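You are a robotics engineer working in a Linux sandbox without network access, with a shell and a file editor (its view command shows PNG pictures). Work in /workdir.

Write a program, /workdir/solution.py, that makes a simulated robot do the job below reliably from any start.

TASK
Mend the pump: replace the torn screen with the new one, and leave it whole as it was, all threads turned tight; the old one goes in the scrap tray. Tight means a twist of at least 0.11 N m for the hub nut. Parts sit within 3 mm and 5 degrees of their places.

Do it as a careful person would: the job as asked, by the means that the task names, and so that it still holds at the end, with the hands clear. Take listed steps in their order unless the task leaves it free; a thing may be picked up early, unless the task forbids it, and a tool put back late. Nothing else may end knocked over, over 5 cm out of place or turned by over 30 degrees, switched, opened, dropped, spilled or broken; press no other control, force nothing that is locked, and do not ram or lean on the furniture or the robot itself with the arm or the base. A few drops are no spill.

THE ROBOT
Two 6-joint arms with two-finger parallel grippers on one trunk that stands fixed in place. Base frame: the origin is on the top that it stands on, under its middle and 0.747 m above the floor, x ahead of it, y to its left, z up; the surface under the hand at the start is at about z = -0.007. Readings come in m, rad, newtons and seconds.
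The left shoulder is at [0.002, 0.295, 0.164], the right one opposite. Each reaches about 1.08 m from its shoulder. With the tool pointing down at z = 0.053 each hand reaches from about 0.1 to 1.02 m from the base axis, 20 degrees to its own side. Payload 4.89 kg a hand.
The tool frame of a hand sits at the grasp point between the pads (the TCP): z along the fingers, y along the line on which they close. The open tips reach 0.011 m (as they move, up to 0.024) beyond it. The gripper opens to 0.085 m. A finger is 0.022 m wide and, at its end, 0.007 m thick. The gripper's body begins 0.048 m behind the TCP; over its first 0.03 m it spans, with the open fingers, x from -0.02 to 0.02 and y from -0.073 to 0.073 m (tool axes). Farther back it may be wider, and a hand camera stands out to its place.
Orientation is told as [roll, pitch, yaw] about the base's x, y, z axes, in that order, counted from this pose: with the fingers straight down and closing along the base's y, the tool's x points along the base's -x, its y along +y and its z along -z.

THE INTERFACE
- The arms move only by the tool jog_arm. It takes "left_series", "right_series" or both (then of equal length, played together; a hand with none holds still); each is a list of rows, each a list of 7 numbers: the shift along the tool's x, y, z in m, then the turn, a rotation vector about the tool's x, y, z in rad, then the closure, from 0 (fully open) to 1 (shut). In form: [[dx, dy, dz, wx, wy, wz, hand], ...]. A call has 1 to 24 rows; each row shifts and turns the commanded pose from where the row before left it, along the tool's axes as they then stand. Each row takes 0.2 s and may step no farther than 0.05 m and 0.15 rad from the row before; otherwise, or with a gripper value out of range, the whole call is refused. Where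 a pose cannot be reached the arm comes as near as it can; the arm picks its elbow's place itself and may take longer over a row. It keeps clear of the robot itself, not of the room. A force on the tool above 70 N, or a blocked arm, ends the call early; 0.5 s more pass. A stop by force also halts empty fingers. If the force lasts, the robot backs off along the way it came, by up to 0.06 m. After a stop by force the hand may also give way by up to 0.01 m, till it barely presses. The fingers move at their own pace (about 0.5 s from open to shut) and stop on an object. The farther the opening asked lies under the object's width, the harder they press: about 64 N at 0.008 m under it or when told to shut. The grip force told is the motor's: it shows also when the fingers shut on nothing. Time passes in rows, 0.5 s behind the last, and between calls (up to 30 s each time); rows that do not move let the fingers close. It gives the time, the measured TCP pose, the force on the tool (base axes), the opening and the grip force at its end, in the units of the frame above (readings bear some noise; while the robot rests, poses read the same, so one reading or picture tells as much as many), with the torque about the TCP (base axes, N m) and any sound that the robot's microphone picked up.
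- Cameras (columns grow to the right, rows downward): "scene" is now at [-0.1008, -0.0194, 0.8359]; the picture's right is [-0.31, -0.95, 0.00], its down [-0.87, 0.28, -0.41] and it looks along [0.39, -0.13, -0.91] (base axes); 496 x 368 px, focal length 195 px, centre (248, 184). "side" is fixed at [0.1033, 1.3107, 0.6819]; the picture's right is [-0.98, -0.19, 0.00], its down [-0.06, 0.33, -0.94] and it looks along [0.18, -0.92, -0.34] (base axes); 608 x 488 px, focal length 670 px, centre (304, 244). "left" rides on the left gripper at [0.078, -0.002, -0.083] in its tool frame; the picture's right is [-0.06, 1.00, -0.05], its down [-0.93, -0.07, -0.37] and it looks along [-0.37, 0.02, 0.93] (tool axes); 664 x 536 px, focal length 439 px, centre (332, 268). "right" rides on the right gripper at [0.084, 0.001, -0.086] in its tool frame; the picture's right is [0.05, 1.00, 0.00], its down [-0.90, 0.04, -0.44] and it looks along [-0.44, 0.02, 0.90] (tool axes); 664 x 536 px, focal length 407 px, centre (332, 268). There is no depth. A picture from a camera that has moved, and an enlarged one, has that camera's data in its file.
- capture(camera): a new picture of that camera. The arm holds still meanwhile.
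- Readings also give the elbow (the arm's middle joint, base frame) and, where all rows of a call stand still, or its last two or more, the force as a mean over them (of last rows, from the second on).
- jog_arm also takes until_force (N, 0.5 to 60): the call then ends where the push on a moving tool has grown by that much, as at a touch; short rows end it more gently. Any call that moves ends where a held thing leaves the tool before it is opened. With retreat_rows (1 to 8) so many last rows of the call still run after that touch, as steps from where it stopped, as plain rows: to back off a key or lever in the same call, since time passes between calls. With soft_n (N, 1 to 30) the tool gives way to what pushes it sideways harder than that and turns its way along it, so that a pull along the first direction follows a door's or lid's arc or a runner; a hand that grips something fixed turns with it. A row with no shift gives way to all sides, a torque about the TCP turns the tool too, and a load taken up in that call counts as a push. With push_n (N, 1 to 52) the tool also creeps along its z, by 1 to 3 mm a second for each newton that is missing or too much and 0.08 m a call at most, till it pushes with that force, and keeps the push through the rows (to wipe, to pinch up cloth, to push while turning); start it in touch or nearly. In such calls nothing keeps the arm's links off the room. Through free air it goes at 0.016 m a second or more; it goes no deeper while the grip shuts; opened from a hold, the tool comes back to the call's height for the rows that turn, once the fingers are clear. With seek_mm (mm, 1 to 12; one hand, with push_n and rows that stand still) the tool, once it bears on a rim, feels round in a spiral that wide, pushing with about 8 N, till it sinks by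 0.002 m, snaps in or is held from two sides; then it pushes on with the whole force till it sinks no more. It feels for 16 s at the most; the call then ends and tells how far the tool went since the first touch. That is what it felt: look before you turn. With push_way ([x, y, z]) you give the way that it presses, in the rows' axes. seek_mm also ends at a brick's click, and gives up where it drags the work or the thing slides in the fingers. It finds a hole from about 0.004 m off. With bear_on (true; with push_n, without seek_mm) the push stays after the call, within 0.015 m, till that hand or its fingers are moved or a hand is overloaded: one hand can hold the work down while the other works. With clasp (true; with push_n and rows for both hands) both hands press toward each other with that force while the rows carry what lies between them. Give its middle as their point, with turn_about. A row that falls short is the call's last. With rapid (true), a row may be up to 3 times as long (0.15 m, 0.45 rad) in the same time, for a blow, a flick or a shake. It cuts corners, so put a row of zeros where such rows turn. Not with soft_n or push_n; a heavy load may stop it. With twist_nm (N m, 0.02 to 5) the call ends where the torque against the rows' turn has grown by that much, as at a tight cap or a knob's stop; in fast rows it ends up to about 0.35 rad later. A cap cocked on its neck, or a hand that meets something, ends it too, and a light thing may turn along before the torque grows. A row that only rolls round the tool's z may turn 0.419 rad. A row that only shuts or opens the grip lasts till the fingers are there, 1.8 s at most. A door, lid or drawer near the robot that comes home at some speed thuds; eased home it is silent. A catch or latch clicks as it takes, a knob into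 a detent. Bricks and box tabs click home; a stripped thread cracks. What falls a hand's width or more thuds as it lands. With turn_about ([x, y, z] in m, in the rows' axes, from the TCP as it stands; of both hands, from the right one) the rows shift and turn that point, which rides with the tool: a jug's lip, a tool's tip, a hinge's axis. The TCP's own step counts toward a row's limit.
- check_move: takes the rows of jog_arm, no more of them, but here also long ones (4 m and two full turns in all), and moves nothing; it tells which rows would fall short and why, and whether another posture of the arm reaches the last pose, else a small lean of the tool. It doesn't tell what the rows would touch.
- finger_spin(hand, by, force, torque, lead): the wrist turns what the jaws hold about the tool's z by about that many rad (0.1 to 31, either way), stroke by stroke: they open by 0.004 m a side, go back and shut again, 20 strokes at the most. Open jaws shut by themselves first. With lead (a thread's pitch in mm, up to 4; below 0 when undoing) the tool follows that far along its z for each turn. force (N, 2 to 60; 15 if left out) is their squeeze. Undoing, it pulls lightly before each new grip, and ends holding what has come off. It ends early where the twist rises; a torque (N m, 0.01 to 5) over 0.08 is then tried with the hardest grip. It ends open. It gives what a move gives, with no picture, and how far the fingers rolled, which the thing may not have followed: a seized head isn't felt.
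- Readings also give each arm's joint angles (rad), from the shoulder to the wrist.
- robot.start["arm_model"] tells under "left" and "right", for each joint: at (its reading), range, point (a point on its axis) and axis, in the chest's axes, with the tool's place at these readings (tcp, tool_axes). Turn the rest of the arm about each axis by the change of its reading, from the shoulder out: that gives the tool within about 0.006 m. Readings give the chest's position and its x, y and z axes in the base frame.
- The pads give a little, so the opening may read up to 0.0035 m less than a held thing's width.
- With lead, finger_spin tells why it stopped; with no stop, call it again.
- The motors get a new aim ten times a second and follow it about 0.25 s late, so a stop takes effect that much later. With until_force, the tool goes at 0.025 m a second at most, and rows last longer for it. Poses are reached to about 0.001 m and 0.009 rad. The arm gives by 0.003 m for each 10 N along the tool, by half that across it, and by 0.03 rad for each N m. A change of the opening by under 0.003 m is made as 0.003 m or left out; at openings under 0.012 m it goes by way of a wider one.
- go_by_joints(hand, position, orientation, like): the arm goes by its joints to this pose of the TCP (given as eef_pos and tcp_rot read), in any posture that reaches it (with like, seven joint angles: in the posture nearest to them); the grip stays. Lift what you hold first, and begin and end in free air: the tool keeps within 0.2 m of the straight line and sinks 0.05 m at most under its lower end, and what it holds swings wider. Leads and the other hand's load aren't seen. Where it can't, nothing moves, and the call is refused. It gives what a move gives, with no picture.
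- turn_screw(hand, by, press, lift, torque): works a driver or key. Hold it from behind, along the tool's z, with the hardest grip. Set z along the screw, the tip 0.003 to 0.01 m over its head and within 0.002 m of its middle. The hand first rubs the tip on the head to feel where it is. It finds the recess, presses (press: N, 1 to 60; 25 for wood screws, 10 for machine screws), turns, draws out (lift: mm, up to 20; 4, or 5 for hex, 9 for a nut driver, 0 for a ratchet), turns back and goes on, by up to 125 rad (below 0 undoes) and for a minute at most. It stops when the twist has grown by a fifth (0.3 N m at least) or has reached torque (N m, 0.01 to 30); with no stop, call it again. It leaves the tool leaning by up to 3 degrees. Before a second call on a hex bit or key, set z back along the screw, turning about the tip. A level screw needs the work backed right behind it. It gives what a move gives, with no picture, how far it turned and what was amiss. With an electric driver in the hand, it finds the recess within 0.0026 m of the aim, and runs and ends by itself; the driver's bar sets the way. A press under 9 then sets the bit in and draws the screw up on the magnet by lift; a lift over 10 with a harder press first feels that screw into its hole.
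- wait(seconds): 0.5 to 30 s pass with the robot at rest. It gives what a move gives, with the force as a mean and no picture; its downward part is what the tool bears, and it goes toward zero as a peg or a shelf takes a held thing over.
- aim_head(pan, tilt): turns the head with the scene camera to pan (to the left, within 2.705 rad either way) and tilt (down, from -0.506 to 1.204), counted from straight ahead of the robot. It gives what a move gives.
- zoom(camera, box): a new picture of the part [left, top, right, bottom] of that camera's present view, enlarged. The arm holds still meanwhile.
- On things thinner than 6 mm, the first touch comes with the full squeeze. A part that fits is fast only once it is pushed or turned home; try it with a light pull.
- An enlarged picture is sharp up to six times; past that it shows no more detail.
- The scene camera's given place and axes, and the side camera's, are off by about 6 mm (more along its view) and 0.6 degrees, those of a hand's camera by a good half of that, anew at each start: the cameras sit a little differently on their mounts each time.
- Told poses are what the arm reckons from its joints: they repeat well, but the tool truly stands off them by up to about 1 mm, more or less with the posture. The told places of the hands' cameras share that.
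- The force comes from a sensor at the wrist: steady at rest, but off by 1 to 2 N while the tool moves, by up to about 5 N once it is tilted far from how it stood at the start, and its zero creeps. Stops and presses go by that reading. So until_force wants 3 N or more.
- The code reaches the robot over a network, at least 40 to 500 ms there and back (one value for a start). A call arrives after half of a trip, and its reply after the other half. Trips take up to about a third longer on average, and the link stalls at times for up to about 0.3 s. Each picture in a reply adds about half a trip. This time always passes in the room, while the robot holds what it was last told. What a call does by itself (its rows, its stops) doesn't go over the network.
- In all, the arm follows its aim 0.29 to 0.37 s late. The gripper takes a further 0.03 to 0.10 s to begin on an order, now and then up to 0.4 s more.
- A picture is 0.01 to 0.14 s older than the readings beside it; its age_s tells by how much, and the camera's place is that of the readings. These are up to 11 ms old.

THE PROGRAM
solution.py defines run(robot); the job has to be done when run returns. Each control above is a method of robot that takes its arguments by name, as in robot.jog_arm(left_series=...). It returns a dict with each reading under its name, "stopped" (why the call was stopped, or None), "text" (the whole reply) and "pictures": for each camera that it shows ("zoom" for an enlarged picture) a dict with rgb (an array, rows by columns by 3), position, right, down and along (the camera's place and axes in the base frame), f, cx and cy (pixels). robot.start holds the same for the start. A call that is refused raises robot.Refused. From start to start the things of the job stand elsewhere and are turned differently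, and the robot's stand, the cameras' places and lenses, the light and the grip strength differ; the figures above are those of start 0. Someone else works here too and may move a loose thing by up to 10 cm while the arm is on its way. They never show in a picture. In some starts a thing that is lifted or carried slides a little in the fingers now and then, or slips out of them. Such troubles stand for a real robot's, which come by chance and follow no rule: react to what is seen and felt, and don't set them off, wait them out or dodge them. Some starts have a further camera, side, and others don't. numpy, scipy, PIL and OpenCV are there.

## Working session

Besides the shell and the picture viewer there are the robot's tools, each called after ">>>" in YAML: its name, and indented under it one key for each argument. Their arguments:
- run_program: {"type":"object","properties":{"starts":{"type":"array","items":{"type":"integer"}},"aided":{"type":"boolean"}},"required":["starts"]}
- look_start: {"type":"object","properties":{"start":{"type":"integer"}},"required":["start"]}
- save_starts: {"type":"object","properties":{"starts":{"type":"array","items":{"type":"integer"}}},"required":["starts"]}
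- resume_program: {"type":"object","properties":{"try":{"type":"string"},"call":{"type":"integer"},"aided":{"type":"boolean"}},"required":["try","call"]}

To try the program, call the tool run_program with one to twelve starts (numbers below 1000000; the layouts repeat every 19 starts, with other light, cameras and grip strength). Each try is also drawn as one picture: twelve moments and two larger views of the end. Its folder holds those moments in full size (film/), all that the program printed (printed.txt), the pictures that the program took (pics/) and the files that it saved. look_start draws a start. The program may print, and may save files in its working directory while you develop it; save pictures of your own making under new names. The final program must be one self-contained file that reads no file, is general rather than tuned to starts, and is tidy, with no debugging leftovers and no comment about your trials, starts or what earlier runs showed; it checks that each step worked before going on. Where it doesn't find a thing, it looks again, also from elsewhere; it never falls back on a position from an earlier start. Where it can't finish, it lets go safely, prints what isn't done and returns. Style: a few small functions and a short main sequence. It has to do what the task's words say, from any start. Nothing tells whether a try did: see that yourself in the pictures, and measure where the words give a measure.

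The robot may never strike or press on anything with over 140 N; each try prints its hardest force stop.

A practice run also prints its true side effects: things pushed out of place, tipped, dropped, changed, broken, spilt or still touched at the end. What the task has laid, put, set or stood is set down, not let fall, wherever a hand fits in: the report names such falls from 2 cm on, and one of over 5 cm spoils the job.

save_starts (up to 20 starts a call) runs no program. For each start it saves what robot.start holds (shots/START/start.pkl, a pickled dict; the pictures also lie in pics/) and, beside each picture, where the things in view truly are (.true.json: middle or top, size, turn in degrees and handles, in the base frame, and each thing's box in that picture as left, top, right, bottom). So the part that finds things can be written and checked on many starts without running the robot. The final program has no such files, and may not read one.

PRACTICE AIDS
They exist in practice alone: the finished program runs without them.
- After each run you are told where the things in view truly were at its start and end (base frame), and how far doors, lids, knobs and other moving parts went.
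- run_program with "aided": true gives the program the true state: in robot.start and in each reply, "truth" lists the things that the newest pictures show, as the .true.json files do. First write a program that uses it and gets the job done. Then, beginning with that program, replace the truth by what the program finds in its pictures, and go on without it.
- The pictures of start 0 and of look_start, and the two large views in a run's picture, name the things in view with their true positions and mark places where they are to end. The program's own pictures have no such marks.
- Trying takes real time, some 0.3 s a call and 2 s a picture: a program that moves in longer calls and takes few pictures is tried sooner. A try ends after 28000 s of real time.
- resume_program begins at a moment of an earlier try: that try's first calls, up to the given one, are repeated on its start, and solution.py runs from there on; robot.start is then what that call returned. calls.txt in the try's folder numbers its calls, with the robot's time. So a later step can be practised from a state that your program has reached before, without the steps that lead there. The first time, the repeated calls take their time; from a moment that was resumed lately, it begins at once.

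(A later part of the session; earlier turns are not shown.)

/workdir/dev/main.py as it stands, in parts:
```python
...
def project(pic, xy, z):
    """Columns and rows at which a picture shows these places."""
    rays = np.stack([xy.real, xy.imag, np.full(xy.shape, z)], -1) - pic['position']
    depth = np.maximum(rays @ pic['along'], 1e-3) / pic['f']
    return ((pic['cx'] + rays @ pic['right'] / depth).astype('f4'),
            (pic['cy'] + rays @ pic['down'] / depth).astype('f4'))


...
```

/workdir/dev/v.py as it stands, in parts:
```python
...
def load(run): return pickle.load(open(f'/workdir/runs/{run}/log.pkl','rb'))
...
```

View /workdir/runs/017_start0/film.png

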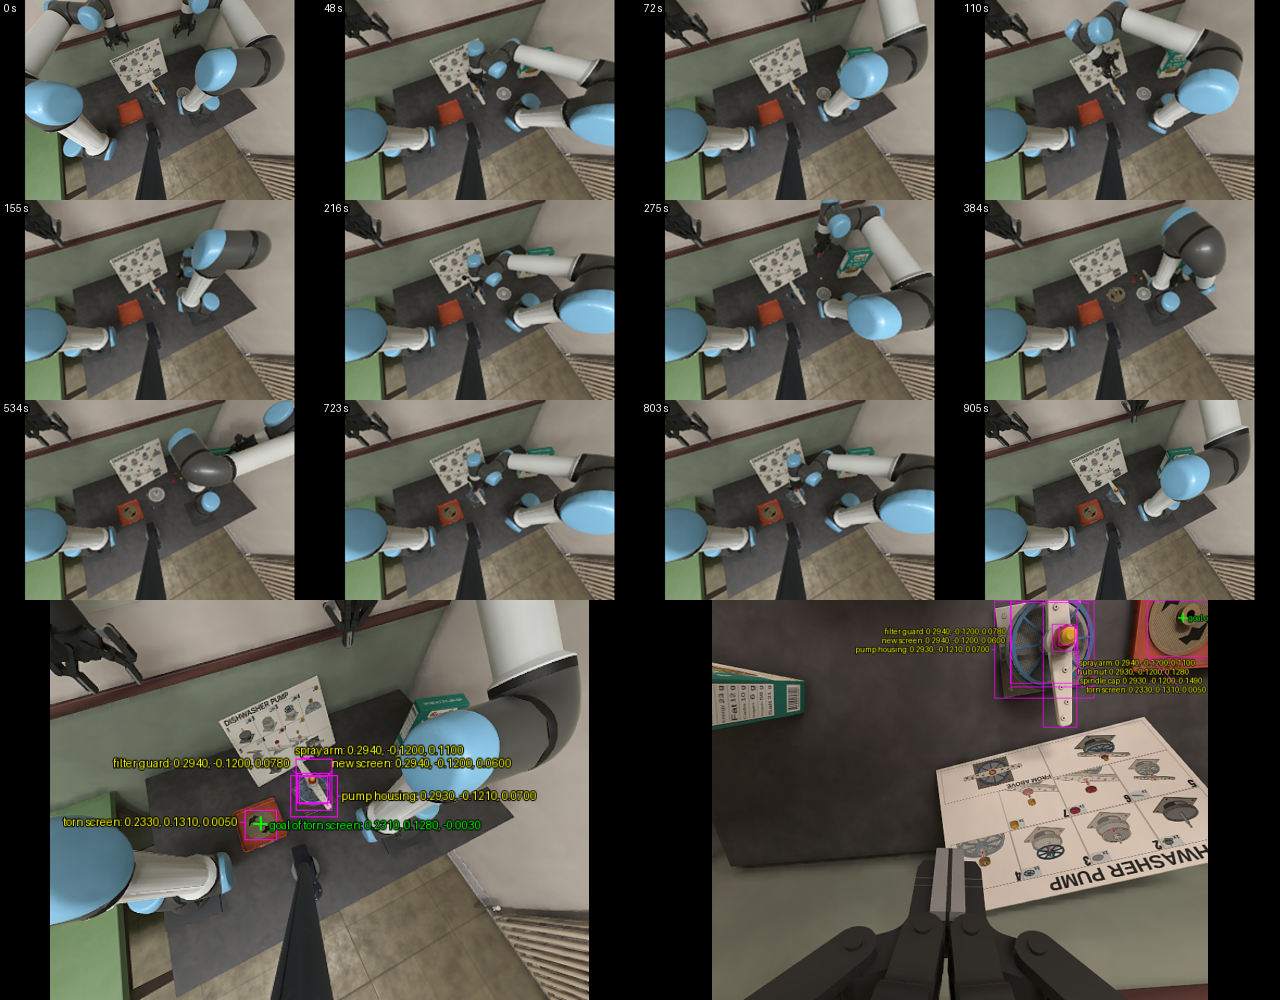

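```bash
cd /workdir && cat > dev/p.sh <<'EOF'
#!/bin/bash
# compact print: dev/p.sh RUN from to
grep -v '^\.\.\.' runs/$1/printed.txt | grep -v '^  set_down' | sed -e 's/ None pose/ /; s/, /,/g; s/stopped in row [0-9]* //; s/; the commanded pose is now the measured one//; s/span 0.025 //' | awk -v a=${2:-0} -v b=${3:-99999} '{for(i=1;i<=4;i++) if($i ~ /^[0-9]+$/){n=$i+0;break}} n>=a && n<=b' | cut -c1-${4:-220}
EOF
chmod +x dev/p.sh; dev/p.sh 017_start3 0 70; dev/p.sh 017_start3 70 190 | grep -E 'spare|==|:|heard'; dev/p.sh 017_start3 190
```

```text
  find_work 22   (0.1762,0.1655) (0.3253,-0.0349) z 0.0000 scale 0.970 cpu 10.9 ([0.181,0.167,0.075],-76.0,0,0.0) [0.148,0.15,0.151]
  search 22 new screen  (0.3383,0.4077) ([0.343,0.41,0.008],55.0,0,0.0)
     match 28 cap span 0.04 score 0.49 (0.1788,0.1694) err mm (-1.2+2.4j) dz -1.3
     match 30 cap span 0.04 score 0.55 (0.1772,0.1664) err mm (-2.8-0.6j) dz -1.3
     match 32 cap span 0.04 score 0.55 (0.1805,0.1651) err mm (0.5-1.9j) dz -1.3
  calibrate 32  left (0.1800,0.1674) [-1.   2.5  1.6] ([0.18,0.167,0.152],-76.0,0,0.142)
  touch 36  left 0.1609230475846508 pose [0.1801,0.1678,0.1905,0.0,-0.003,0.257] F [0.0,0.5,-0.5] Tz 0.0 w 0.0 26.7 
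  spare_place 36 cap left (0.2100,-0.2000) -1.33
  touch 42  left 0.0001230475846508046 pose [0.2105,-0.2003,0.0303,0.004,-0.004,-1.33] F [0.2,0.3,-0.4] Tz 0.0 w 0.0 26.8 
     match 49 cap span 0.04 score 0.58 (0.1802,0.1691) err mm (0.2+2.1j) dz -0.6
     match 51 cap span 0.04 score 0.56 (0.1799,0.1670) err mm (-0.1-0j) dz -0.6
     match 53 cap span 0.04 score 0.64 (0.1799,0.1655) err mm (-0.1-1.5j) dz -0.6
  calibrate 53  right (0.1804,0.1672) [ 1.7 -1.6 -3.9] ([0.18,0.167,0.152],-76.0,0,0.142)
     match 61 cap span 0.04 score 0.52 (0.1790,0.1697) err mm (-1+2.7j) dz -0.6
     match 63 cap span 0.04 score 0.56 (0.1776,0.1663) err mm (-2.4-0.7j) dz -0.6
     match 65 cap span 0.04 score 0.58 (0.1805,0.1648) err mm (0.5-2.2j) dz -0.6
  calibrate 65  left (0.1802,0.1673) [-0.5  2.6  0.4] ([0.18,0.167,0.152],-76.0,0,0.142)
  search 65 new screen  (0.3384,0.4077) ([0.343,0.41,0.008],55.0,0,0.0)
     turn spray arm -77.2 err -1.2
  measure 67   (0.1802,0.1673) (0.3253,-0.0349) z 0.0001 scale 0.975 cpu 5.7 ([0.181,0.167,0.075],-76.0,0,0.0) [0.148,0.15,0.151]
== call 67 t 114.4 pull_off ('cap',)
   | 78 heard: pop
   | 86 heard: snap
   | 87 heard: pop
  spare_place 93 cap left (0.2100,-0.2000) -1.33
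== call 99 t 162.9 unscrew ('nut',)
  spare_place 162 nut left (0.4200,0.2800) -0.37
== call 168 t 290.0 take_off ('spray arm',)
  spare_place 180 spray arm left (0.4600,0.1100) -0.66
== call 186 t 320.7 take_off ('ring',)
     match 192 ring score 0.44 (0.1793,0.1692) err mm (-0.7+1.2j) dz -0.6
    feel 195  left False pose [0.1795,0.1688,0.0942,0.0,0.002,-1.131] F [0.2,0.1,0.7] Tz 0.02 w 0.0443 0.0 
  grasp 196 ring left  [0.1795,0.1688,0.0941,0.0,0.0,-1.131] F [0.3,0.2,0.8] Tz 0.02 w 0.0288 43.1 ([0.18,0.168,0.099],-77.0,0,0.093)
    feel 197  left False pose [0.179,0.1689,0.1598,0.0,0.0,-1.131] F [-0.1,0.3,-0.8] Tz 0.0 w 0.0288 43.0 
  lift 198 ring left  [0.179,0.1696,0.3097,0.0,0.0,-1.131] F [-0.1,0.3,-0.6] Tz 0.02 w 0.0288 42.6 ([0.18,0.169,0.315],-77.0,0,0.308)
  spare_place 198 ring left (0.2900,-0.2100) -1.22
    feel 202  left True pose [0.2893,-0.2102,0.0017,-0.003,-0.002,-1.222] F [-0.2,0.1,1.4] Tz 0.02 w 0.0288 42.4 
  let_go 204 ring left  [0.2895,-0.2098,0.0418,-0.003,-0.004,-1.222] F [-0.1,-0.1,-0.1] Tz -0.01 w 0.045 0.0 ([0.29,-0.211,0.006],-83.0,0,0.0)
== call 204 t 353.6 take_off ('guard',)
     match 209 guard score 0.80 (0.1786,0.1690) err mm (-1.4+1j) dz -0.3
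     turn guard 35.6 err 0.1
    feel 212  left False pose [0.1783,0.1692,0.0821,-0.004,0.555,-0.949] F [-0.4,0.3,-0.1] Tz 0.06 w 0.0496 0.1 
  grasp 213 guard left  [0.1785,0.1692,0.0822,-0.004,0.555,-0.949] F [-0.2,0.1,0.1] Tz 0.07 w 0.0325 42.2 ([0.18,0.168,0.083],-77.0,0,0.074)
    feel 214  left False pose [0.1783,0.1695,0.166,-0.003,0.553,-0.949] F [0.1,0.0,-0.6] Tz 0.06 w 0.0325 42.1 
  lift 215 guard left  [0.1789,0.1695,0.3103,-0.004,0.555,-0.95] F [-0.1,0.5,-0.8] Tz 0.07 w 0.0325 42.5 ([0.18,0.168,0.312],-77.0,0,0.302)
  spare_place 215 guard left (0.1100,-0.1700) -0.09
   | 217 heard: thud
   | STOP 217 (left hand): the held thing left the tool
guard: (left hand): the held thing left the tool
  let_go 219 guard left  [0.1103,-0.1698,0.169,-0.002,0.553,-0.087] F [-0.8,0.6,-0.4] Tz 0.09 w 0.0493 0.1 ([0.157,-0.032,0.011],-21.0,172,-0.007)
   | 220 left hand out of reach,approached as far as the arm can: row 2 (row 2: the arm would meet the other arm; short by 0.034 m and 0.017 rad)
guard: the left hand cannot reach its goal
  let_go 221 guard left  [0.1103,-0.1698,0.1749,-0.004,0.553,-0.115] F [-1.0,0.2,-0.6] Tz 0.06 w 0.0493 0.1 ([0.157,-0.032,0.011],-21.0,172,-0.007)
   | 222 left hand out of reach,approached as far as the arm can: row 1 (row 1: the arm would meet the other arm; short by 0.005 m and 0.0 rad)
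guard: the left hand cannot reach its goal
  let_go 223 guard left  [0.1102,-0.1696,0.1818,0.0,0.553,-0.129] F [-1.0,0.4,-0.5] Tz 0.07 w 0.0493 0.1 ([0.157,-0.032,0.011],-21.0,172,-0.007)
   | 224 left hand out of reach,approached as far as the arm can: row 1 (row 1: the arm would meet the other arm; short by 0.005 m and 0.0 rad)
guard: the left hand cannot reach its goal
  let_go 225 guard left  [0.1103,-0.1696,0.1886,-0.002,0.553,-0.138] F [-0.8,0.6,-0.4] Tz 0.09 w 0.0493 0.1 ([0.157,-0.032,0.011],-21.0,172,-0.007)
   | 226 left hand out of reach,approached as far as the arm can: row 1 (row 1: the arm would meet the other arm; short by 0.006 m and 0.0 rad)
guard: the left hand cannot reach its goal
  let_go 227 guard left  [0.1104,-0.1697,0.1938,-0.002,0.55,-0.147] F [-1.2,0.4,-0.4] Tz 0.05 w 0.0493 0.2 ([0.157,-0.032,0.011],-21.0,172,-0.007)
Stopped because the left hand cannot reach its goal. Not done: take off the guard,scrap the torn screen,refit the new screen,refit the guard,refit the ring,refit the spray arm,screw on the nut,press on the cap.
END t 396.4
```

View /workdir/runs/017_start3/film.png

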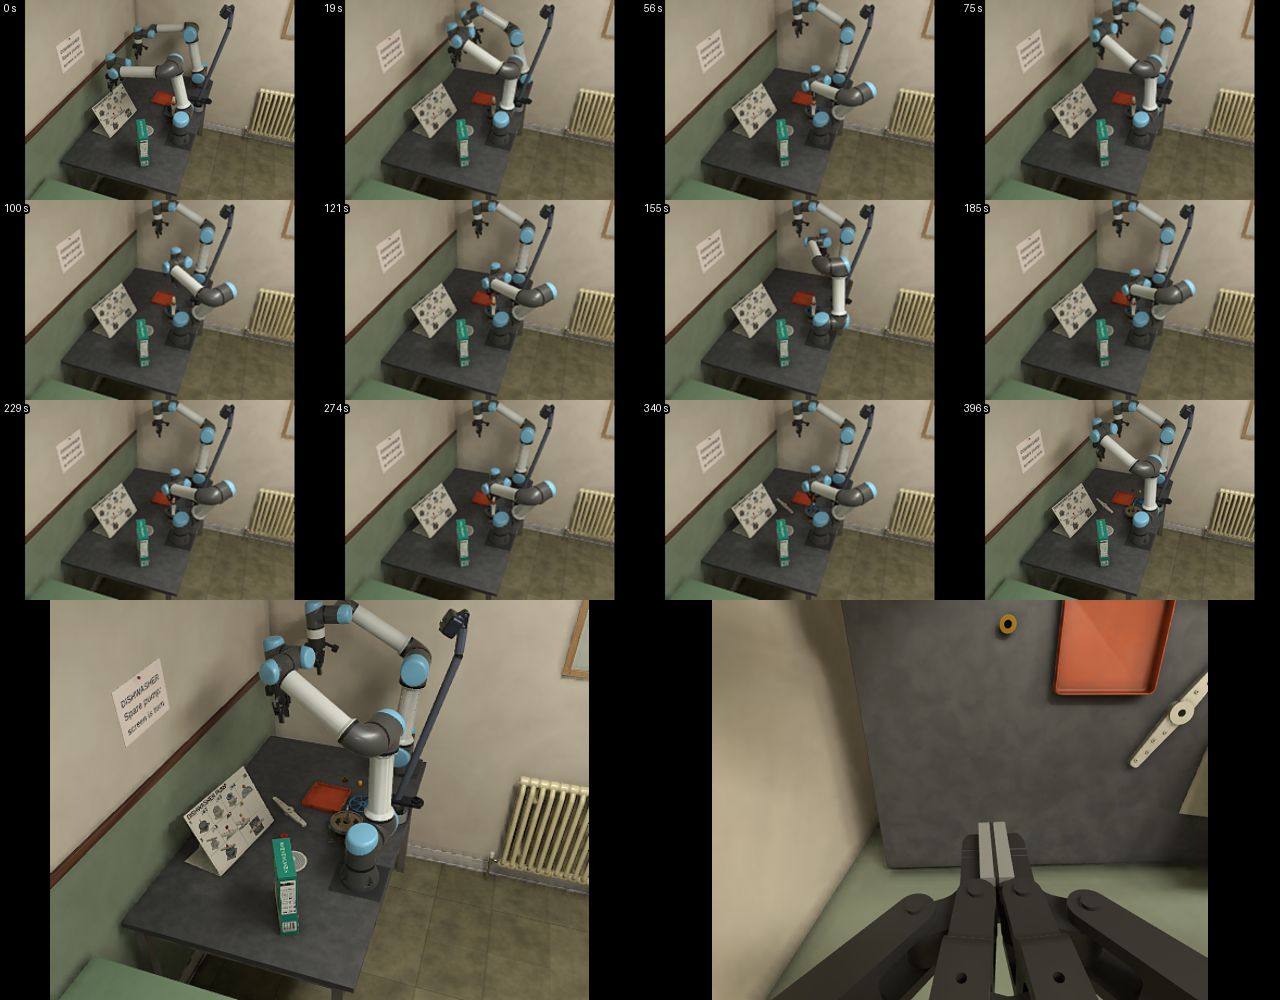

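```bash
cd /workdir && dev/p.sh 017_start3 67 99; echo; dev/p.sh 017_start5 0 66 | grep -E 'touch|measure|find'; dev/p.sh 017_start5 66 370 | grep -E 'spare|==|:|heard|\||MOVED|thread'; dev/p.sh 017_start5 360
```

```text
  measure 67   (0.1802,0.1673) (0.3253,-0.0349) z 0.0001 scale 0.975 cpu 5.7 ([0.181,0.167,0.075],-76.0,0,0.0) [0.148,0.15,0.151]
== call 67 t 114.4 pull_off ('cap',)
     match 73 cap score 0.57 (0.1801,0.1674) err mm (0.1+0.4j) dz -0.6
    feel 77  left False pose [0.1804,0.167,0.1428,0.002,-0.002,-1.126] F [0.1,0.2,0.5] Tz 0.01 w 0.0357 0.1 
   | 78 heard: pop
  grasp 78 cap left  [0.1804,0.167,0.1428,0.002,-0.002,-1.126] F [0.1,0.2,0.3] Tz 0.0 w 0.0201 42.8 ([0.181,0.167,0.151],-76.0,0,0.142)
    feel 84  right True pose [0.1943,0.1078,0.117,-0.003,0.801,-1.138] F [-1.4,-0.5,0.1] Tz -0.14 w 0.0 34.1 
   | 86 heard: snap
   | 87 heard: pop
    feel 92  left False pose [0.1804,0.167,0.1595,0.002,-0.002,-1.126] F [0.1,0.4,-0.6] Tz 0.0 w 0.0201 43.2 
  lift 93 cap left  [0.1796,0.1672,0.31,0.002,-0.002,-1.126] F [0.4,0.1,-0.4] Tz 0.01 w 0.0201 42.9 ([0.18,0.168,0.319],-76.0,0,0.309)
  spare_place 93 cap left (0.2100,-0.2000) -1.33
    feel 97  left True pose [0.2107,-0.2002,0.0016,0.002,-0.005,-1.333] F [0.3,0.2,1.2] Tz 0.02 w 0.0201 42.5 
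  let_go 99 cap left  [0.2106,-0.2002,0.0411,0.002,-0.005,-1.333] F [-0.2,0.4,0.0] Tz 0.01 w 0.036 0.1 ([0.211,-0.2,0.01],-89.0,0,0.0)
== call 99 t 162.9 unscrew ('nut',)

  find_work 21   (0.2932,0.0599) (0.1850,-0.2180) z 0.0000 scale 0.970 cpu 12.9 ([0.289,0.062,0.076],-82.0,0,-0.002) [0.152,0.154,0.155]
  touch 35  left 0.16366560715166964 pose [0.2882,0.0616,0.1937,-0.005,0.003,0.403] F [-0.6,-0.2,-0.3] Tz -0.02 w 0.0 75.9 
  touch 40  left -0.0021229523846825367 pose [0.1201,0.12,0.0282,-0.002,0.0,-1.373] F [-0.4,0.4,-0.4] Tz 0.0 w 0.0 76.1 
  measure 64   (0.2883,0.0614) (0.1850,-0.2180) z -0.0021 scale 1.005 cpu 6.9 ([0.289,0.062,0.076],-82.0,0,-0.002) [0.152,0.154,0.155]
   | 84 heard: pop
  spare_place 90 cap left (0.1200,0.1200) -1.37
== call 96 t 161.3 unscrew ('nut',)
  spare_place 139 nut left (0.5100,0.5600) 0.3
== call 145 t 250.3 take_off ('spray arm',)
  spare_place 157 spray arm left (0.3600,0.3600) -0.55
== call 163 t 282.7 take_off ('ring',)
  spare_place 176 ring left (0.5500,0.3200) -0.2
== call 182 t 315.6 take_off ('guard',)
  spare_place 194 guard left (0.3800,-0.1900) -2.49
== call 200 t 349.7 scrap ('torn screen',)
   | 202 left hand out of reach,approached as far as the arm can: row 3 (row 3: the arm would meet the other arm; short by 0.025 m and 0.105 rad)
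torn screen: the left hand cannot reach its goal
== call 232 t 405.2 refit ('new screen',)
   | 255 the left tool went since the first touch: [-0.0021,0.0019,-0.0696]
  thread_on 256 new screen left  [0.2874,0.062,0.0631,0.0,0.558,-1.131] F [-1.1,0.9,1.8] Tz -0.06 w 0.0304 94.0 ([0.288,0.061,0.066],45.0,0,0.057)
== call 258 t 455.8 refit ('guard',)
   !! MOVED 272 filter guard [0.381,-0.191,0.008] -> [0.354,-0.138,0.008] -166.0 0
guard: the jaws did not shut on the guard
  thread_on 305 guard left  [0.2877,0.0623,0.0825,-0.002,0.548,-1.03] F [-1.8,1.8,1.0] Tz -0.03 w 0.0335 94.8 ([0.288,0.061,0.084],-127.0,0,0.074)
== call 310 t 528.5 refit ('ring',)
  thread_on 328 ring left  [0.2885,0.0618,0.0962,-0.002,-0.002,-1.002] F [-1.2,0.3,1.4] Tz -0.01 w 0.0284 95.8 ([0.289,0.062,0.1],-81.0,0,0.093)
== call 330 t 560.7 refit ('spray arm',)
  thread_on 348 spray arm left  [0.2884,0.0616,0.1092,-0.005,0.002,-1.433] F [-0.3,0.2,1.5] Tz 0.0 w 0.0436 94.7 ([0.288,0.062,0.116],-82.0,0,0.106)
== call 354 t 595.4 screw_on ('nut',)
     match 363 nut score 0.61 (0.5103,0.5597) err mm (-0.7-0.3j) dz -0.1
     turn nut 17.2 err 0.7
    feel 367  left False pose [0.5112,0.5595,0.0023,0.007,0.0,0.299] F [-0.5,0.4,1.1] Tz 0.01 w 0.0464 0.1 
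  grasp 368 nut left  [0.5112,0.5594,0.0025,0.007,0.0,0.299] F [-0.8,0.6,1.1] Tz -0.01 w 0.03 95.3 ([0.511,0.56,0.005],-140.0,0,-0.002)
  lift 369 nut left  [0.5097,0.5584,0.31,0.007,0.0,0.299] F [-0.6,0.0,-0.4] Tz -0.01 w 0.03 96.4 ([0.51,0.559,0.313],-140.0,0,0.306)
    feel 373  left True pose [0.2878,0.0617,0.1367,0.005,0.0,-0.784] F [-0.7,0.3,1.8] Tz 0.0 w 0.03 95.2 
  thread_on 373 nut left  [0.2878,0.0617,0.1367,0.005,0.0,-0.784] F [-0.7,0.3,1.8] Tz 0.0 w 0.03 95.2 ([0.288,0.062,0.14],158.0,0,0.132)
  let_go 375 nut left  [0.2878,0.0617,0.1886,-0.002,0.004,-0.784] F [-1.4,0.2,-0.1] Tz -0.02 w 0.0456 0.0 ([0.288,0.062,0.14],158.0,0,0.132)
     match 379 nut score 0.48 (0.2862,0.0632) err mm (-1.8+1.2j) dz 3.0
     turn nut 0.7 err 0.2
    feel 382  left False pose [0.2865,0.0633,0.1389,0.005,0.0,-0.775] F [-0.6,0.4,1.0] Tz -0.01 w 0.0456 0.1 
  grasp 383 nut left  [0.2864,0.063,0.1391,0.005,0.0,-0.775] F [-0.8,0.4,1.1] Tz -0.01 w 0.03 94.6 ([0.288,0.062,0.14],158.0,0,0.132)
     stroke 385 z 0.1384 F [7.4,-6.1,2.2] Tz 0.02 w 0.03 ([0.288,0.062,0.139],6.0,0,0.132)
     stroke 391 z 0.1375 F [-0.1,-1.6,2.6] Tz 0.03 w 0.03 ([0.289,0.063,0.138],50.0,0,0.131)
     stroke 397 z 0.1365 F [0.3,-1.9,2.8] Tz 0.02 w 0.03 ([0.289,0.063,0.137],95.0,0,0.13)
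     stroke 403 z 0.1356 F [3.3,-1.6,1.8] Tz 0.03 w 0.03 ([0.288,0.063,0.136],141.0,0,0.129)
     stroke 409 z 0.1348 F [3.0,-1.8,2.5] Tz 0.02 w 0.03 ([0.288,0.063,0.135],-174.0,0,0.128)
     stroke 415 z 0.1339 F [3.2,-1.4,1.9] Tz 0.02 w 0.03 ([0.288,0.063,0.134],-130.0,0,0.127)
     stroke 422 z 0.1339 F [-1.0,-0.5,0.7] Tz 0.19 w 0.03 ([0.288,0.063,0.134],179.0,0,0.127)
nut: the nut binds before it is home
  let_go 425 nut left  [0.2875,0.0641,0.1909,-0.008,-0.002,1.131] F [-0.6,0.4,0.5] Tz -0.03 w 0.0456 0.6 ([0.287,0.063,0.134],179.0,0,0.127)
     match 431 nut score 0.47 (0.2848,0.0653) err mm (-2.2+2.3j) dz 3.6
     turn nut 19.8 err -1.7
    feel 436  left False pose [0.2854,0.0655,0.1347,0.003,0.002,-1.222] F [-0.6,0.3,1.3] Tz 0.0 w 0.0456 0.1 
  grasp 437 nut left  [0.286,0.0658,0.1352,0.005,0.001,-1.22] F [1.9,1.2,1.6] Tz 0.01 w 0.03 95.3 ([0.288,0.063,0.134],179.0,0,0.127)
     stroke 440 z 0.1354 F [-0.6,0.4,1.3] Tz 0.07 w 0.03 ([0.287,0.063,0.134],172.0,0,0.127)
nut: the nut binds before it is home
  let_go 443 nut left  [0.2857,0.0662,0.1907,0.004,-0.002,-1.356] F [-0.6,0.2,1.0] Tz 0.01 w 0.0456 0.1 ([0.287,0.063,0.134],172.0,0,0.127)
     match 447 nut score 0.43 (0.2851,0.0667) err mm (-1.9+3.7j) dz 4.7
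     turn nut 16.9 err 2.4
    feel 451  left False pose [0.2858,0.0666,0.1359,-0.005,0.0,-1.276] F [-1.1,0.6,0.6] Tz 0.02 w 0.0456 0.0 
  grasp 452 nut left  [0.2857,0.0666,0.1361,-0.006,-0.002,-1.278] F [-1.9,0.6,3.3] Tz 0.0 w 0.0304 93.9 ([0.287,0.063,0.134],172.0,0,0.127)
     stroke 455 z 0.1359 F [-0.1,0.0,0.8] Tz 0.08 w 0.03 ([0.286,0.063,0.134],158.0,0,0.127)
nut: the nut binds before it is home
  let_go 458 nut left  [0.2867,0.0669,0.1906,-0.007,-0.005,-1.592] F [-0.5,0.2,0.5] Tz 0.0 w 0.0456 0.0 ([0.286,0.063,0.134],158.0,0,0.127)
     match 462 nut score 0.40 (0.2847,0.0674) err mm (-1.3+4.4j) dz 5.6
     turn nut 3.6 err 3.1
    feel 467  left False pose [0.2848,0.0671,0.1362,0.0,0.002,-0.724] F [-1.0,0.2,1.0] Tz 0.0 w 0.0456 0.0 
  grasp 468 nut left  [0.2834,0.0657,0.1368,-0.005,0.002,-0.728] F [-4.9,-5.5,1.8] Tz -0.07 w 0.0304 95.5 ([0.286,0.063,0.134],159.0,0,0.127)
     stroke 471 z 0.1362 F [-0.8,0.5,0.7] Tz 0.12 w 0.03 ([0.287,0.065,0.134],142.0,0,0.127)
nut: the nut binds before it is home
  let_go 474 nut left  [0.2845,0.0681,0.1908,0.004,0.0,-1.093] F [-0.8,0.3,0.6] Tz 0.0 w 0.0456 0.1 ([0.287,0.065,0.134],142.0,0,0.127)
     match 478 nut score 0.42 (0.2830,0.0678) err mm (-4+2.8j) dz 6.3
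     turn nut 31.0 err 1.5
    feel 481  left False pose [0.2832,0.0674,0.137,0.004,0.001,-1.031] F [-0.5,0.2,1.2] Tz 0.03 w 0.0456 0.1 
  grasp 482 nut left  [0.2843,0.0682,0.1374,0.005,0.0,-1.03] F [3.1,2.8,1.9] Tz 0.05 w 0.03 95.4 ([0.287,0.065,0.134],142.0,0,0.127)
     stroke 485 z 0.1372 F [-1.1,-0.4,1.4] Tz 0.2 w 0.03 ([0.285,0.064,0.134],133.0,0,0.127)
nut: the nut binds before it is home
  let_go 488 nut left  [0.2835,0.068,0.1905,0.007,0.005,-1.232] F [-0.4,-0.1,0.6] Tz -0.01 w 0.0456 0.3 ([0.285,0.064,0.134],133.0,0,0.127)
Stopped because the nut binds before it is home. Not done: screw on the nut,press on the cap.
END t 805.4
```

```bash
cd /workdir && dev/p.sh 017_start8 0 99 | grep -vE 'match'; dev/p.sh 017_start8 99 440 | grep -E 'spare|==|:|heard|\||MOVED|thread|housing'; dev/p.sh 017_start8 425
```

```text
  find_work 20   (0.4191,0.0728) (0.2898,-0.1529) z 0.0000 scale 1.110 cpu 12.1 ([0.424,0.078,0.079],-127.0,0,-0.008) [0.171,0.173,0.174]
  search 20 new screen  (0.2456,0.3372) ([0.25,0.347,0.001],-32.0,0,-0.008)
  calibrate 29  left (0.4236,0.0790) [-2.9  4.8 -3.1] ([0.423,0.079,0.167],-127.0,0,0.156)
  touch 34  left 0.17787704761531745 pose [0.4233,0.0794,0.2084,-0.002,0.0,0.627] F [0.2,0.0,-0.1] Tz -0.01 w 0.0 31.3 
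  spare_place 34 cap left (0.2100,0.0600) -1.18
  touch 40  left -0.008276952415349197 pose [0.2101,0.0599,0.0217,0.007,-0.001,-1.173] F [0.0,-0.3,-0.1] Tz 0.01 w 0.0 31.0 
  calibrate 52  right (0.4239,0.0785) [ 1.7 -0.4  3.7] ([0.423,0.079,0.167],-127.0,0,0.156)
  calibrate 64  left (0.4234,0.0791) [-2.6  4.8  1.7] ([0.423,0.079,0.167],-127.0,0,0.156)
  search 64 new screen  (0.2456,0.3403) ([0.25,0.347,0.001],-32.0,0,-0.008)
     turn spray arm 52.9 err -0.1
  measure 66   (0.4234,0.0791) (0.2898,-0.1529) z -0.0083 scale 1.128 cpu 6.2 ([0.424,0.078,0.079],-127.0,0,-0.008) [0.171,0.173,0.174]
== call 66 t 120.6 pull_off ('cap',)
    feel 74  left False pose [0.4238,0.0788,0.158,0.0,-0.004,-0.756] F [0.0,0.0,0.5] Tz 0.0 w 0.0393 0.1 
  grasp 75 cap left  [0.4236,0.0785,0.1584,-0.002,-0.005,-0.756] F [-1.2,-1.6,1.6] Tz -0.02 w 0.0231 42.7 ([0.423,0.079,0.167],-126.0,0,0.156)
    feel 81  right True pose [0.4801,0.0366,0.0803,0.0,0.801,-1.136] F [1.0,-2.2,1.3] Tz 0.08 w 0.0 33.3 
   | 87 heard: pop
    feel 92  left False pose [0.4235,0.0793,0.1767,-0.01,-0.007,-0.755] F [-0.3,-0.3,-0.4] Tz -0.01 w 0.0227 43.2 
  lift 93 cap left  [0.4243,0.0813,0.311,-0.012,-0.007,-0.755] F [0.0,-0.2,-0.5] Tz 0.0 w 0.0227 43.6 ([0.424,0.082,0.32],-121.0,0,0.308)
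  spare_place 93 cap left (0.3400,0.5900) 0.55
    feel 97  left True pose [0.3409,0.5903,-0.0072,-0.004,-0.004,0.55] F [0.1,-0.1,1.6] Tz 0.01 w 0.0231 42.6 
  let_go 99 cap left  [0.3409,0.5904,0.0337,-0.002,-0.007,0.55] F [-0.2,0.2,0.2] Tz 0.0 w 0.0396 0.0 ([0.341,0.59,0.003],-42.0,0,-0.008)
== call 99 t 178.9 unscrew ('nut',)
== call 99 t 178.9 unscrew ('nut',)
  spare_place 136 nut left (0.2100,0.0500) -1.19
== call 143 t 269.6 take_off ('spray arm',)
  spare_place 154 spray arm left (0.3000,0.6700) -0.24
== call 160 t 303.7 take_off ('ring',)
  spare_place 173 ring left (0.3500,0.5100) 0.3
== call 179 t 341.9 take_off ('guard',)
  spare_place 191 guard left (0.2100,0.1700) -1.38
== call 196 t 379.6 scrap ('torn screen',)
== call 226 t 434.5 refit ('new screen',)
     match 232 housing score 0.48 (0.4232,0.0788) err mm (-0.8+0.8j) dz -0.3
  thread_on 250 new screen left  [0.4232,0.0782,0.0666,0.007,0.553,-1.128] F [0.6,1.5,-0.5] Tz 0.07 w 0.0364 42.7 ([0.424,0.078,0.068],-65.0,0,0.058)
== call 252 t 482.1 refit ('guard',)
  thread_on 272 guard left  [0.4237,0.0789,0.0863,0.002,0.546,-1.039] F [1.2,0.8,1.4] Tz 0.08 w 0.0376 42.6 ([0.424,0.078,0.088],-127.0,0,0.077)
== call 277 t 521.1 refit ('ring',)
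  thread_on 294 ring left  [0.4236,0.0791,0.1012,-0.006,0.0,-0.759] F [-0.3,0.0,1.0] Tz 0.01 w 0.0316 40.8 ([0.424,0.079,0.106],-111.0,0,0.099)
== call 296 t 558.2 refit ('spray arm',)
  thread_on 316 spray arm left  [0.4233,0.0791,0.1164,-0.007,-0.003,-2.224] F [0.3,0.2,0.5] Tz 0.0 w 0.0491 42.6 ([0.423,0.079,0.124],-128.0,0,0.114)
== call 321 t 600.4 screw_on ('nut',)
   | 339 the left tool went since the first touch: [0.0,0.0,0.0]
   | STOP 339 (left hand): it sank and bears again,or is held from two sides
nut: the nut does not go down the spindle
  spare_place 341 nut left (0.3000,0.6700) 0.81
   | 369 the left tool went since the first touch: [0.0,-0.0001,0.0]
   | STOP 369 (left hand): it sank and bears again,or is held from two sides
nut: the nut does not go down the spindle
  spare_place 371 nut left (0.3000,0.6700) 0.81
  thread_on 398 nut left  [0.4224,0.0794,0.1466,0.0,0.002,-0.785] F [0.2,-0.3,0.3] Tz -0.01 w 0.0335 42.8 ([0.423,0.079,0.151],-112.0,0,0.143)
     stroke 429 z 0.1435 F [-2.6,-7.0,2.3] Tz -0.02 w 0.0335 ([0.423,0.079,0.147],-117.0,0,0.139)
     stroke 435 z 0.1417 F [-3.0,-8.3,2.4] Tz 0.01 w 0.0335 ([0.423,0.079,0.146],-72.0,0,0.138)
     stroke 442 z 0.1401 F [-3.0,-10.9,1.9] Tz -0.01 w 0.0335 ([0.423,0.079,0.144],-27.0,0,0.136)
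     stroke 449 z 0.1392 F [0.3,0.2,-0.4] Tz 0.07 w 0.0335 ([0.423,0.079,0.144],-97.0,0,0.136)
  let_go 452 nut left  [0.4235,0.0808,0.2045,0.0,0.0,1.044] F [0.2,0.1,-0.7] Tz -0.02 w 0.0497 0.0 ([0.423,0.079,0.144],-97.0,0,0.136)
== call 452 t 871.5 press_on ('cap',)
     match 458 nut score 0.47 (0.4225,0.0794) err mm (-0.5+0.4j) dz -0.4
     turn nut 15.3 err -0.2
     match 464 cap score 0.57 (0.3411,0.5905) err mm (0.1+0.5j) dz -0.3
    feel 467  left False pose [0.3415,0.5907,-0.0066,0.005,-0.007,0.541] F [0.5,0.0,0.2] Tz 0.03 w 0.0396 0.1 
  grasp 468 cap left  [0.3416,0.5908,-0.0063,0.007,-0.007,0.541] F [0.5,0.0,0.7] Tz 0.0 w 0.0231 42.8 ([0.341,0.591,0.003],-43.0,0,-0.008)
  lift 469 cap left  [0.3402,0.5894,0.3091,0.005,-0.007,0.541] F [0.3,-0.1,-0.6] Tz 0.0 w 0.0231 43.3 ([0.34,0.589,0.319],-43.0,0,0.307)
    feel 473  left True pose [0.4228,0.0785,0.1586,0.006,-0.003,-0.757] F [0.5,-0.5,0.9] Tz 0.01 w 0.0231 42.6 
  thread_on 473 cap left  [0.4228,0.0785,0.1586,0.006,-0.003,-0.757] F [0.5,-0.5,0.9] Tz 0.01 w 0.0231 42.6 ([0.423,0.079,0.168],-117.0,0,0.157)
  let_go 475 cap left  [0.4216,0.0794,0.2025,0.006,-0.003,-0.757] F [0.0,0.3,-1.0] Tz 0.0 w 0.0396 0.0 ([0.423,0.079,0.168],-117.0,0,0.157)
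  touch 479  left 0.1795346070481697 pose [0.4222,0.0793,0.2093,0.005,-0.005,-0.749] F [0.4,-0.2,-0.9] Tz -0.03 w 0.0 35.0 
   | 487 heard: snap
  touch 492  left 0.17794279773896327 pose [0.4224,0.0797,0.2082,0.0,0.003,-0.756] F [0.2,0.2,-0.8] Tz -0.01 w 0.0 34.5 
The pump is mended.
END t 943.2
```

```bash
cd /workdir && dev/p.sh 017_start8 99 140; dev/p.sh 017_start8 335 425 | grep -E 'feel|stroke|match|grasp|\|'; dev/p.sh 017_start5 96 140; dev/p.sh 017_start5 194 210; dev/p.sh 017_start3 99 162 | grep stroke; grep -h housing runs/017*/printed.txt; cat runs/017_start0/calls.txt | sed -n 262,275p | cut -c1-200; ls runs/017_start0/pics | head -100 | tr '\n' ' '
```

```text
  let_go 99 cap left  [0.3409,0.5904,0.0337,-0.002,-0.007,0.55] F [-0.2,0.2,0.2] Tz 0.0 w 0.0396 0.0 ([0.341,0.59,0.003],-42.0,0,-0.008)
== call 99 t 178.9 unscrew ('nut',)
     match 104 nut score 0.48 (0.4235,0.0786) err mm (0.5-0.4j) dz -2.4
     turn nut 26.9 err -0.6
    feel 107  left False pose [0.4237,0.0787,0.1399,0.004,0.0,-1.098] F [0.3,-0.3,0.5] Tz 0.01 w 0.0497 0.2 
  grasp 108 nut left  [0.4232,0.0785,0.1397,0.0,0.0,-1.098] F [-3.3,-1.6,0.9] Tz 0.01 w 0.0335 42.4 ([0.423,0.079,0.146],50.0,0,0.138)
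     stroke 110 z 0.1402 F [-3.4,2.3,-5.8] Tz -0.03 w 0.0335 ([0.423,0.079,0.147],-117.0,0,0.139)
     stroke 116 z 0.1418 F [-0.7,-3.2,-7.2] Tz -0.04 w 0.0335 ([0.423,0.079,0.148],-162.0,0,0.14)
     stroke 122 z 0.1432 F [-3.1,-0.6,-6.5] Tz -0.02 w 0.0335 ([0.423,0.079,0.149],154.0,0,0.141)
     stroke 128 z 0.1445 F [-0.7,-3.0,-7.3] Tz -0.05 w 0.0335 ([0.423,0.079,0.15],108.0,0,0.142)
     stroke 134 z 0.1486 F [-0.3,0.3,-0.5] Tz -0.01 w 0.0335 ([0.424,0.079,0.154],63.0,0,0.146)
    feel 135  left False pose [0.4237,0.0786,0.1779,0.002,0.004,2.262] F [0.3,0.1,-0.5] Tz -0.02 w 0.0335 42.1 
  lift 136 nut left  [0.4236,0.0788,0.3105,-0.002,-0.002,2.262] F [-0.3,0.2,-0.8] Tz -0.02 w 0.0335 42.0 ([0.423,0.08,0.316],63.0,0,0.308)
  spare_place 136 nut left (0.2100,0.0500) -1.19
    feel 338  left True pose [0.4237,0.0793,0.1691,0.001,0.002,-0.782] F [-0.1,0.1,0.2] Tz -0.01 w 0.0335 42.8 
   | 339 the left tool went since the first touch: [0.0,0.0,0.0]
   | STOP 339 (left hand): it sank and bears again,or is held from two sides
    feel 340  left False pose [0.4228,0.0792,0.1466,0.002,0.002,-0.783] F [-1.2,0.3,5.1] Tz 0.0 w 0.0335 42.9 
    feel 345  left True pose [0.3003,0.6707,-0.0043,-0.007,0.002,0.801] F [0.1,0.2,0.7] Tz 0.01 w 0.0335 42.5 
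     match 353 spray arm score 0.46 (0.4230,0.0800) err mm -0j dz -0.4
     match 359 nut score 0.63 (0.2999,0.6705) err mm (-1.1-0.5j) dz -0.3
    feel 362  left False pose [0.3002,0.6715,-0.0042,0.004,0.0,0.81] F [0.1,0.2,0.1] Tz 0.0 w 0.0497 0.1 
  grasp 363 nut left  [0.3002,0.6715,-0.0041,0.004,0.0,0.81] F [0.0,0.3,0.0] Tz 0.01 w 0.0335 42.7 ([0.3,0.671,0.0],-21.0,0,-0.008)
    feel 368  left True pose [0.4234,0.0793,0.1655,0.002,0.002,-0.784] F [-0.1,0.0,-0.6] Tz -0.01 w 0.0335 42.0 
   | 369 the left tool went since the first touch: [0.0,-0.0001,0.0]
   | STOP 369 (left hand): it sank and bears again,or is held from two sides
    feel 370  left False pose [0.4229,0.0785,0.1432,0.002,-0.002,-0.784] F [0.8,0.1,-2.9] Tz -0.01 w 0.0335 41.7 
    feel 375  left True pose [0.3006,0.6706,-0.0076,0.001,0.003,0.805] F [0.1,0.1,-0.3] Tz 0.02 w 0.0335 42.5 
     match 383 spray arm score 0.46 (0.4226,0.0801) err mm (-0.4+1.1j) dz -0.4
     match 389 nut score 0.64 (0.2997,0.6700) err mm (-0.3-0j) dz -0.3
    feel 392  left False pose [0.2994,0.6701,-0.0046,-0.002,0.007,0.806] F [0.0,0.4,0.2] Tz 0.02 w 0.0497 0.0 
  grasp 393 nut left  [0.2995,0.6702,-0.0045,-0.002,0.005,0.806] F [0.4,0.1,-0.2] Tz 0.02 w 0.0335 42.4 ([0.3,0.671,0.0],-21.0,0,-0.008)
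    feel 398  left True pose [0.4224,0.0794,0.1466,0.0,0.002,-0.785] F [0.2,-0.3,0.3] Tz -0.01 w 0.0335 42.8 
     match 404 nut score 0.42 (0.4215,0.0807) err mm (-1.5+1.7j) dz 2.7
    feel 408  left False pose [0.422,0.081,0.1488,0.0,0.002,-0.777] F [0.3,0.3,-0.2] Tz 0.0 w 0.0497 0.2 
  grasp 409 nut left  [0.4214,0.0805,0.1494,-0.004,0.0,-0.777] F [-2.4,-1.2,0.1] Tz -0.02 w 0.0335 42.4 ([0.423,0.079,0.151],-112.0,0,0.143)
     stroke 411 z 0.1489 F [10.3,-7.9,2.6] Tz 0.04 w 0.0335 ([0.423,0.079,0.15],108.0,0,0.142)
     stroke 417 z 0.1472 F [-2.5,-7.7,2.0] Tz 0.0 w 0.0335 ([0.423,0.079,0.149],152.0,0,0.141)
     stroke 423 z 0.1454 F [-3.4,-8.3,4.4] Tz -0.02 w 0.0335 ([0.423,0.079,0.148],-163.0,0,0.14)
  let_go 96 cap left  [0.1195,0.1206,0.0409,-0.002,-0.003,-1.368] F [-0.2,0.3,0.9] Tz 0.0 w 0.0369 0.0 ([0.12,0.12,0.008],-103.0,0,-0.002)
== call 96 t 161.3 unscrew ('nut',)
     match 101 nut score 0.52 (0.2878,0.0620) err mm (-0.2-0j) dz -1.0
     turn nut 32.4 err 0.9
    feel 104  left False pose [0.2878,0.0623,0.1293,-0.002,0.002,-1.002] F [0.0,0.4,0.9] Tz 0.02 w 0.0456 0.1 
  grasp 105 nut left  [0.2876,0.0623,0.1296,0.0,0.0,-1.002] F [-0.3,0.7,1.0] Tz 0.01 w 0.03 94.1 ([0.288,0.062,0.134],9.0,0,0.127)
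     stroke 107 z 0.1304 F [1.1,-3.6,-6.7] Tz -0.04 w 0.03 ([0.288,0.062,0.135],-175.0,0,0.127)
     stroke 113 z 0.1313 F [0.4,-1.2,-4.2] Tz -0.02 w 0.03 ([0.288,0.062,0.136],140.0,0,0.128)
     stroke 119 z 0.1326 F [-0.7,-0.4,-5.7] Tz -0.05 w 0.03 ([0.288,0.062,0.137],96.0,0,0.13)
     stroke 125 z 0.1342 F [-0.3,-0.4,-5.4] Tz -0.03 w 0.03 ([0.288,0.062,0.138],51.0,0,0.131)
     stroke 131 z 0.1350 F [0.0,0.0,-6.0] Tz -0.02 w 0.03 ([0.288,0.062,0.139],5.0,0,0.132)
     stroke 137 z 0.1378 F [-0.1,0.1,0.0] Tz -0.01 w 0.03 ([0.288,0.062,0.142],-40.0,0,0.134)
    feel 138  left False pose [0.2877,0.0625,0.164,0.002,0.0,2.063] F [-0.2,0.3,0.1] Tz -0.01 w 0.03 95.8 
  lift 139 nut left  [0.2883,0.0625,0.3104,0.004,-0.002,2.063] F [-0.5,0.7,-0.1] Tz -0.01 w 0.03 95.2 ([0.288,0.062,0.314],-40.0,0,0.307)
  spare_place 139 nut left (0.5100,0.5600) 0.3
  lift 194 guard left  [0.2872,0.0631,0.3105,0.0,0.55,-1.033] F [-1.4,1.0,-0.3] Tz -0.06 w 0.0335 95.8 ([0.287,0.063,0.312],-83.0,0,0.302)
  spare_place 194 guard left (0.3800,-0.1900) -2.49
    feel 198  left True pose [0.3812,-0.1904,0.0068,0.0,0.55,-2.487] F [-0.6,-0.7,1.4] Tz 0.04 w 0.0335 95.6 
  let_go 200 guard left  [0.3808,-0.1902,0.0471,-0.002,0.541,-2.489] F [-1.4,-0.7,0.4] Tz -0.02 w 0.05 0.1 ([0.381,-0.191,0.008],-166.0,0,-0.002)
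== call 200 t 349.7 scrap ('torn screen',)
   | 202 left hand out of reach,approached as far as the arm can: row 3 (row 3: the arm would meet the other arm; short by 0.025 m and 0.105 rad)
torn screen: the left hand cannot reach its goal
  let_go 204 torn screen right  [0.4393,-0.2695,0.5402,-0.004,0.095,-0.002] F [-0.6,-0.6,-0.7] Tz -0.03 w 0.0472 0.1 ([0.288,0.062,0.066],-82.0,0,0.057)
  sight_tray 208  right (0.1850,-0.2140) [0.181,-0.212,0.011]
     stroke 112 z 0.1284 F [1.7,-6.0,-7.5] Tz -0.01 w 0.0291 ([0.18,0.168,0.133],99.0,0,0.126)
     stroke 118 z 0.1291 F [2.2,-5.2,-6.2] Tz -0.01 w 0.0291 ([0.18,0.167,0.134],53.0,0,0.127)
     stroke 124 z 0.1299 F [-0.8,-1.2,-6.4] Tz -0.03 w 0.0291 ([0.18,0.167,0.135],8.0,0,0.128)
     stroke 130 z 0.1307 F [0.2,-0.8,-6.1] Tz -0.03 w 0.0291 ([0.18,0.167,0.136],-37.0,0,0.129)
     stroke 136 z 0.1316 F [-0.2,-1.1,-6.1] Tz -0.01 w 0.0291 ([0.18,0.167,0.137],-82.0,0,0.13)
     stroke 142 z 0.1324 F [-0.4,-0.5,-6.0] Tz -0.02 w 0.0291 ([0.18,0.168,0.138],-127.0,0,0.131)
     stroke 148 z 0.1335 F [-2.6,-5.2,-7.4] Tz -0.02 w 0.0291 ([0.18,0.168,0.139],-171.0,0,0.132)
     stroke 154 z 0.1343 F [0.8,-4.3,-7.8] Tz -0.03 w 0.0291 ([0.18,0.168,0.14],144.0,0,0.133)
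     stroke 160 z 0.1378 F [0.0,0.1,-0.2] Tz 0.0 w 0.0291 ([0.18,0.168,0.143],99.0,0,0.136)
     match 271 housing span 0.025 score 0.51 (0.3001,-0.1220) err mm (5.1-1j) dz -0.2
     match 238 housing span 0.025 score 0.55 (0.2893,0.0599) err mm (0.3-2.1j) dz -0.1
     match 232 housing span 0.025 score 0.48 (0.4232,0.0788) err mm (-0.8+0.8j) dz -0.3
262 462.6 s jog_arm
263 465.6 s jog_arm
264 466.7 s jog_arm
265 466.8 s capture
266 469.2 s jog_arm
267 471.8 s jog_arm
268 473.1 s jog_arm
269 474.0 s jog_arm
270 475.2 s jog_arm
271 475.3 s capture
272 476.7 s jog_arm
273 479.2 s jog_arm
274 481.2 s jog_arm
275 482.1 s jog_arm
000_left.json 000_left.png 000_right.json 000_right.png 000_scene.json 000_scene.png 000_side.json 000_side.png 005_left.json 005_left.png 007_left.json 007_left.png 009_left.json 009_left.png 012_left.json 012_left.png 015_right.json 015_right.png 017_right.json 017_right.png 020_right.json 020_right.png 022_right.json 022_right.png 031_right.json 031_right.png 033_right.json 033_right.png 036_right.json 036_right.png 059_left.json 059_left.png 061_left.json 061_left.png 064_left.json 064_left.png 074_right.json 074_right.png 076_right.json 076_right.png 079_right.json 079_right.png 081_right.json 081_right.png 088_right.json 088_right.png 125_right.json 125_right.png 203_right.json 203_right.png 220_right.json 220_right.png 241_right.json 241_right.png 264_left.json 264_left.png 269_left.json 269_left.png 281_left.json 281_left.png 286_left.json 286_left.png 302_left.json 302_left.png 306_left.json 306_left.png 312_right.json 312_right.png 319_right.json 319_right.png 340_right.json 340_right.png 343_right.json 343_right.png 350_right.json 350_right.png 369_right.json 369_right.png 371_right.json 371_right.png 377_right.json 377_right.png 391_right.json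 391_right.png 397_right.json 397_right.png 400_right.json 400_right.png 403_right.json 403_right.png 418_right.json 418_right.png 424_right.json 424_right.png 438_right.json 438_right.png 440_right.json 440_right.png 446_right.json 446_right.png 
```

```bash
cd /workdir && cat dev/v.py | head -40; cat > dev/l.py <<'EOF'
"""helpers: load looks of a harness run"""
import pickle, glob, re, sys, numpy as np, cv2
sys.path.insert(0,'/workdir/dev')
def looks(run):
    log,states=pickle.load(open(f'/workdir/runs/{run}/log.pkl','rb'))
    files=sorted((f for f in glob.glob(f'/workdir/runs/{run}/pics/*.png') if not f.split('/')[-1].startswith('000_')),key=lambda f:int(f.split('/')[-1].split('_')[0]))
    assert len(files)==len(log),(len(files),len(log))
    for l,f in zip(log,files): l['file']=f
    return log,states
def pic(l):
    p=dict(l['pic']); p['rgb']=cv2.imread(l['file'])[...,::-1].copy(); return p
def mont(ims,cols,out):
    h=max(i.shape[0] for i in ims); w=max(i.shape[1] for i in ims)
    M=np.zeros((h*((len(ims)+cols-1)//cols),w*cols,3),'u1')
    for k,i in enumerate(ims): M[k//cols*h:k//cols*h+i.shape[0],k%cols*w:k%cols*w+i.shape[1]]=i
    cv2.imwrite(out,M[...,::-1])
EOF
python - <<'EOF'
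import sys; sys.path.insert(0,'dev')
from l import *
import main as M
ims=[]
for r in ('017_start0','017_start5','017_start8'):
    log,_=looks(r)
    for l in log:
        for m in l.get('m',[]):
            if m[0]=='housing':
                p=pic(l); t=l['truth']['pump housing']; c=complex(*t['centre'][:2])
                u,v=M.project(p,np.array(c),0.07); u=int(u);v=int(v); print(l['file'],u,v,t)
                ims.append(p['rgb'][0:500,max(0,u-210):u+210])
mont(ims,3,'m.png')
EOF
```

```text
import pickle,glob,numpy as np,cv2
def load(run): return pickle.load(open(f'/workdir/runs/{run}/log.pkl','rb'))
def project(p,pts):
    d=pts-np.array(p['position']); w=np.maximum(d@np.array(p['along']),1e-6)
    return (p['cx']+p['f']*(d@np.array(p['right']))/w).astype('f4'),(p['cy']+p['f']*(d@np.array(p['down']))/w).astype('f4')
def grid(z,res=0.004):
    X,Y=np.meshgrid(np.arange(-0.1,0.8,res),np.arange(-0.9,0.9,res),indexing='ij'); return np.stack([X,Y,np.full_like(X,z)],-1)
def mont(ims,cols,out='/workdir/m.png'):
    h=max(i.shape[0] for i in ims); w=max(i.shape[1] for i in ims)
    W=np.zeros((h*((len(ims)+cols-1)//cols),w*cols,3),'u1')
    for k,i in enumerate(ims):
        if i.ndim==2: i=np.dstack([i]*3)
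        W[k//cols*h:k//cols*h+i.shape[0],k%cols*w:k%cols*w+i.shape[1]]=i
    cv2.imwrite(out,W[...,::-1])
/workdir/runs/017_start0/pics/312_right.png 317 342 {'name': 'pump housing', 'centre': [0.295, -0.121, 0.07], 'size': [0.152, 0.153, 0.154], 'yaw': -169.0, 'tilt': 0, 'foot_top_z': [-0.007, 0.147]}
/workdir/runs/017_start5/pics/277_left.png 368 384 {'name': 'pump housing', 'centre': [0.289, 0.062, 0.076], 'size': [0.152, 0.154, 0.155], 'yaw': -82.0, 'tilt': 0, 'foot_top_z': [-0.002, 0.153]}
/workdir/runs/017_start8/pics/272_left.png 307 394 {'name': 'pump housing', 'centre': [0.424, 0.078, 0.079], 'size': [0.171, 0.173, 0.174], 'yaw': -127.0, 'tilt': 0, 'foot_top_z': [-0.008, 0.166]}
```

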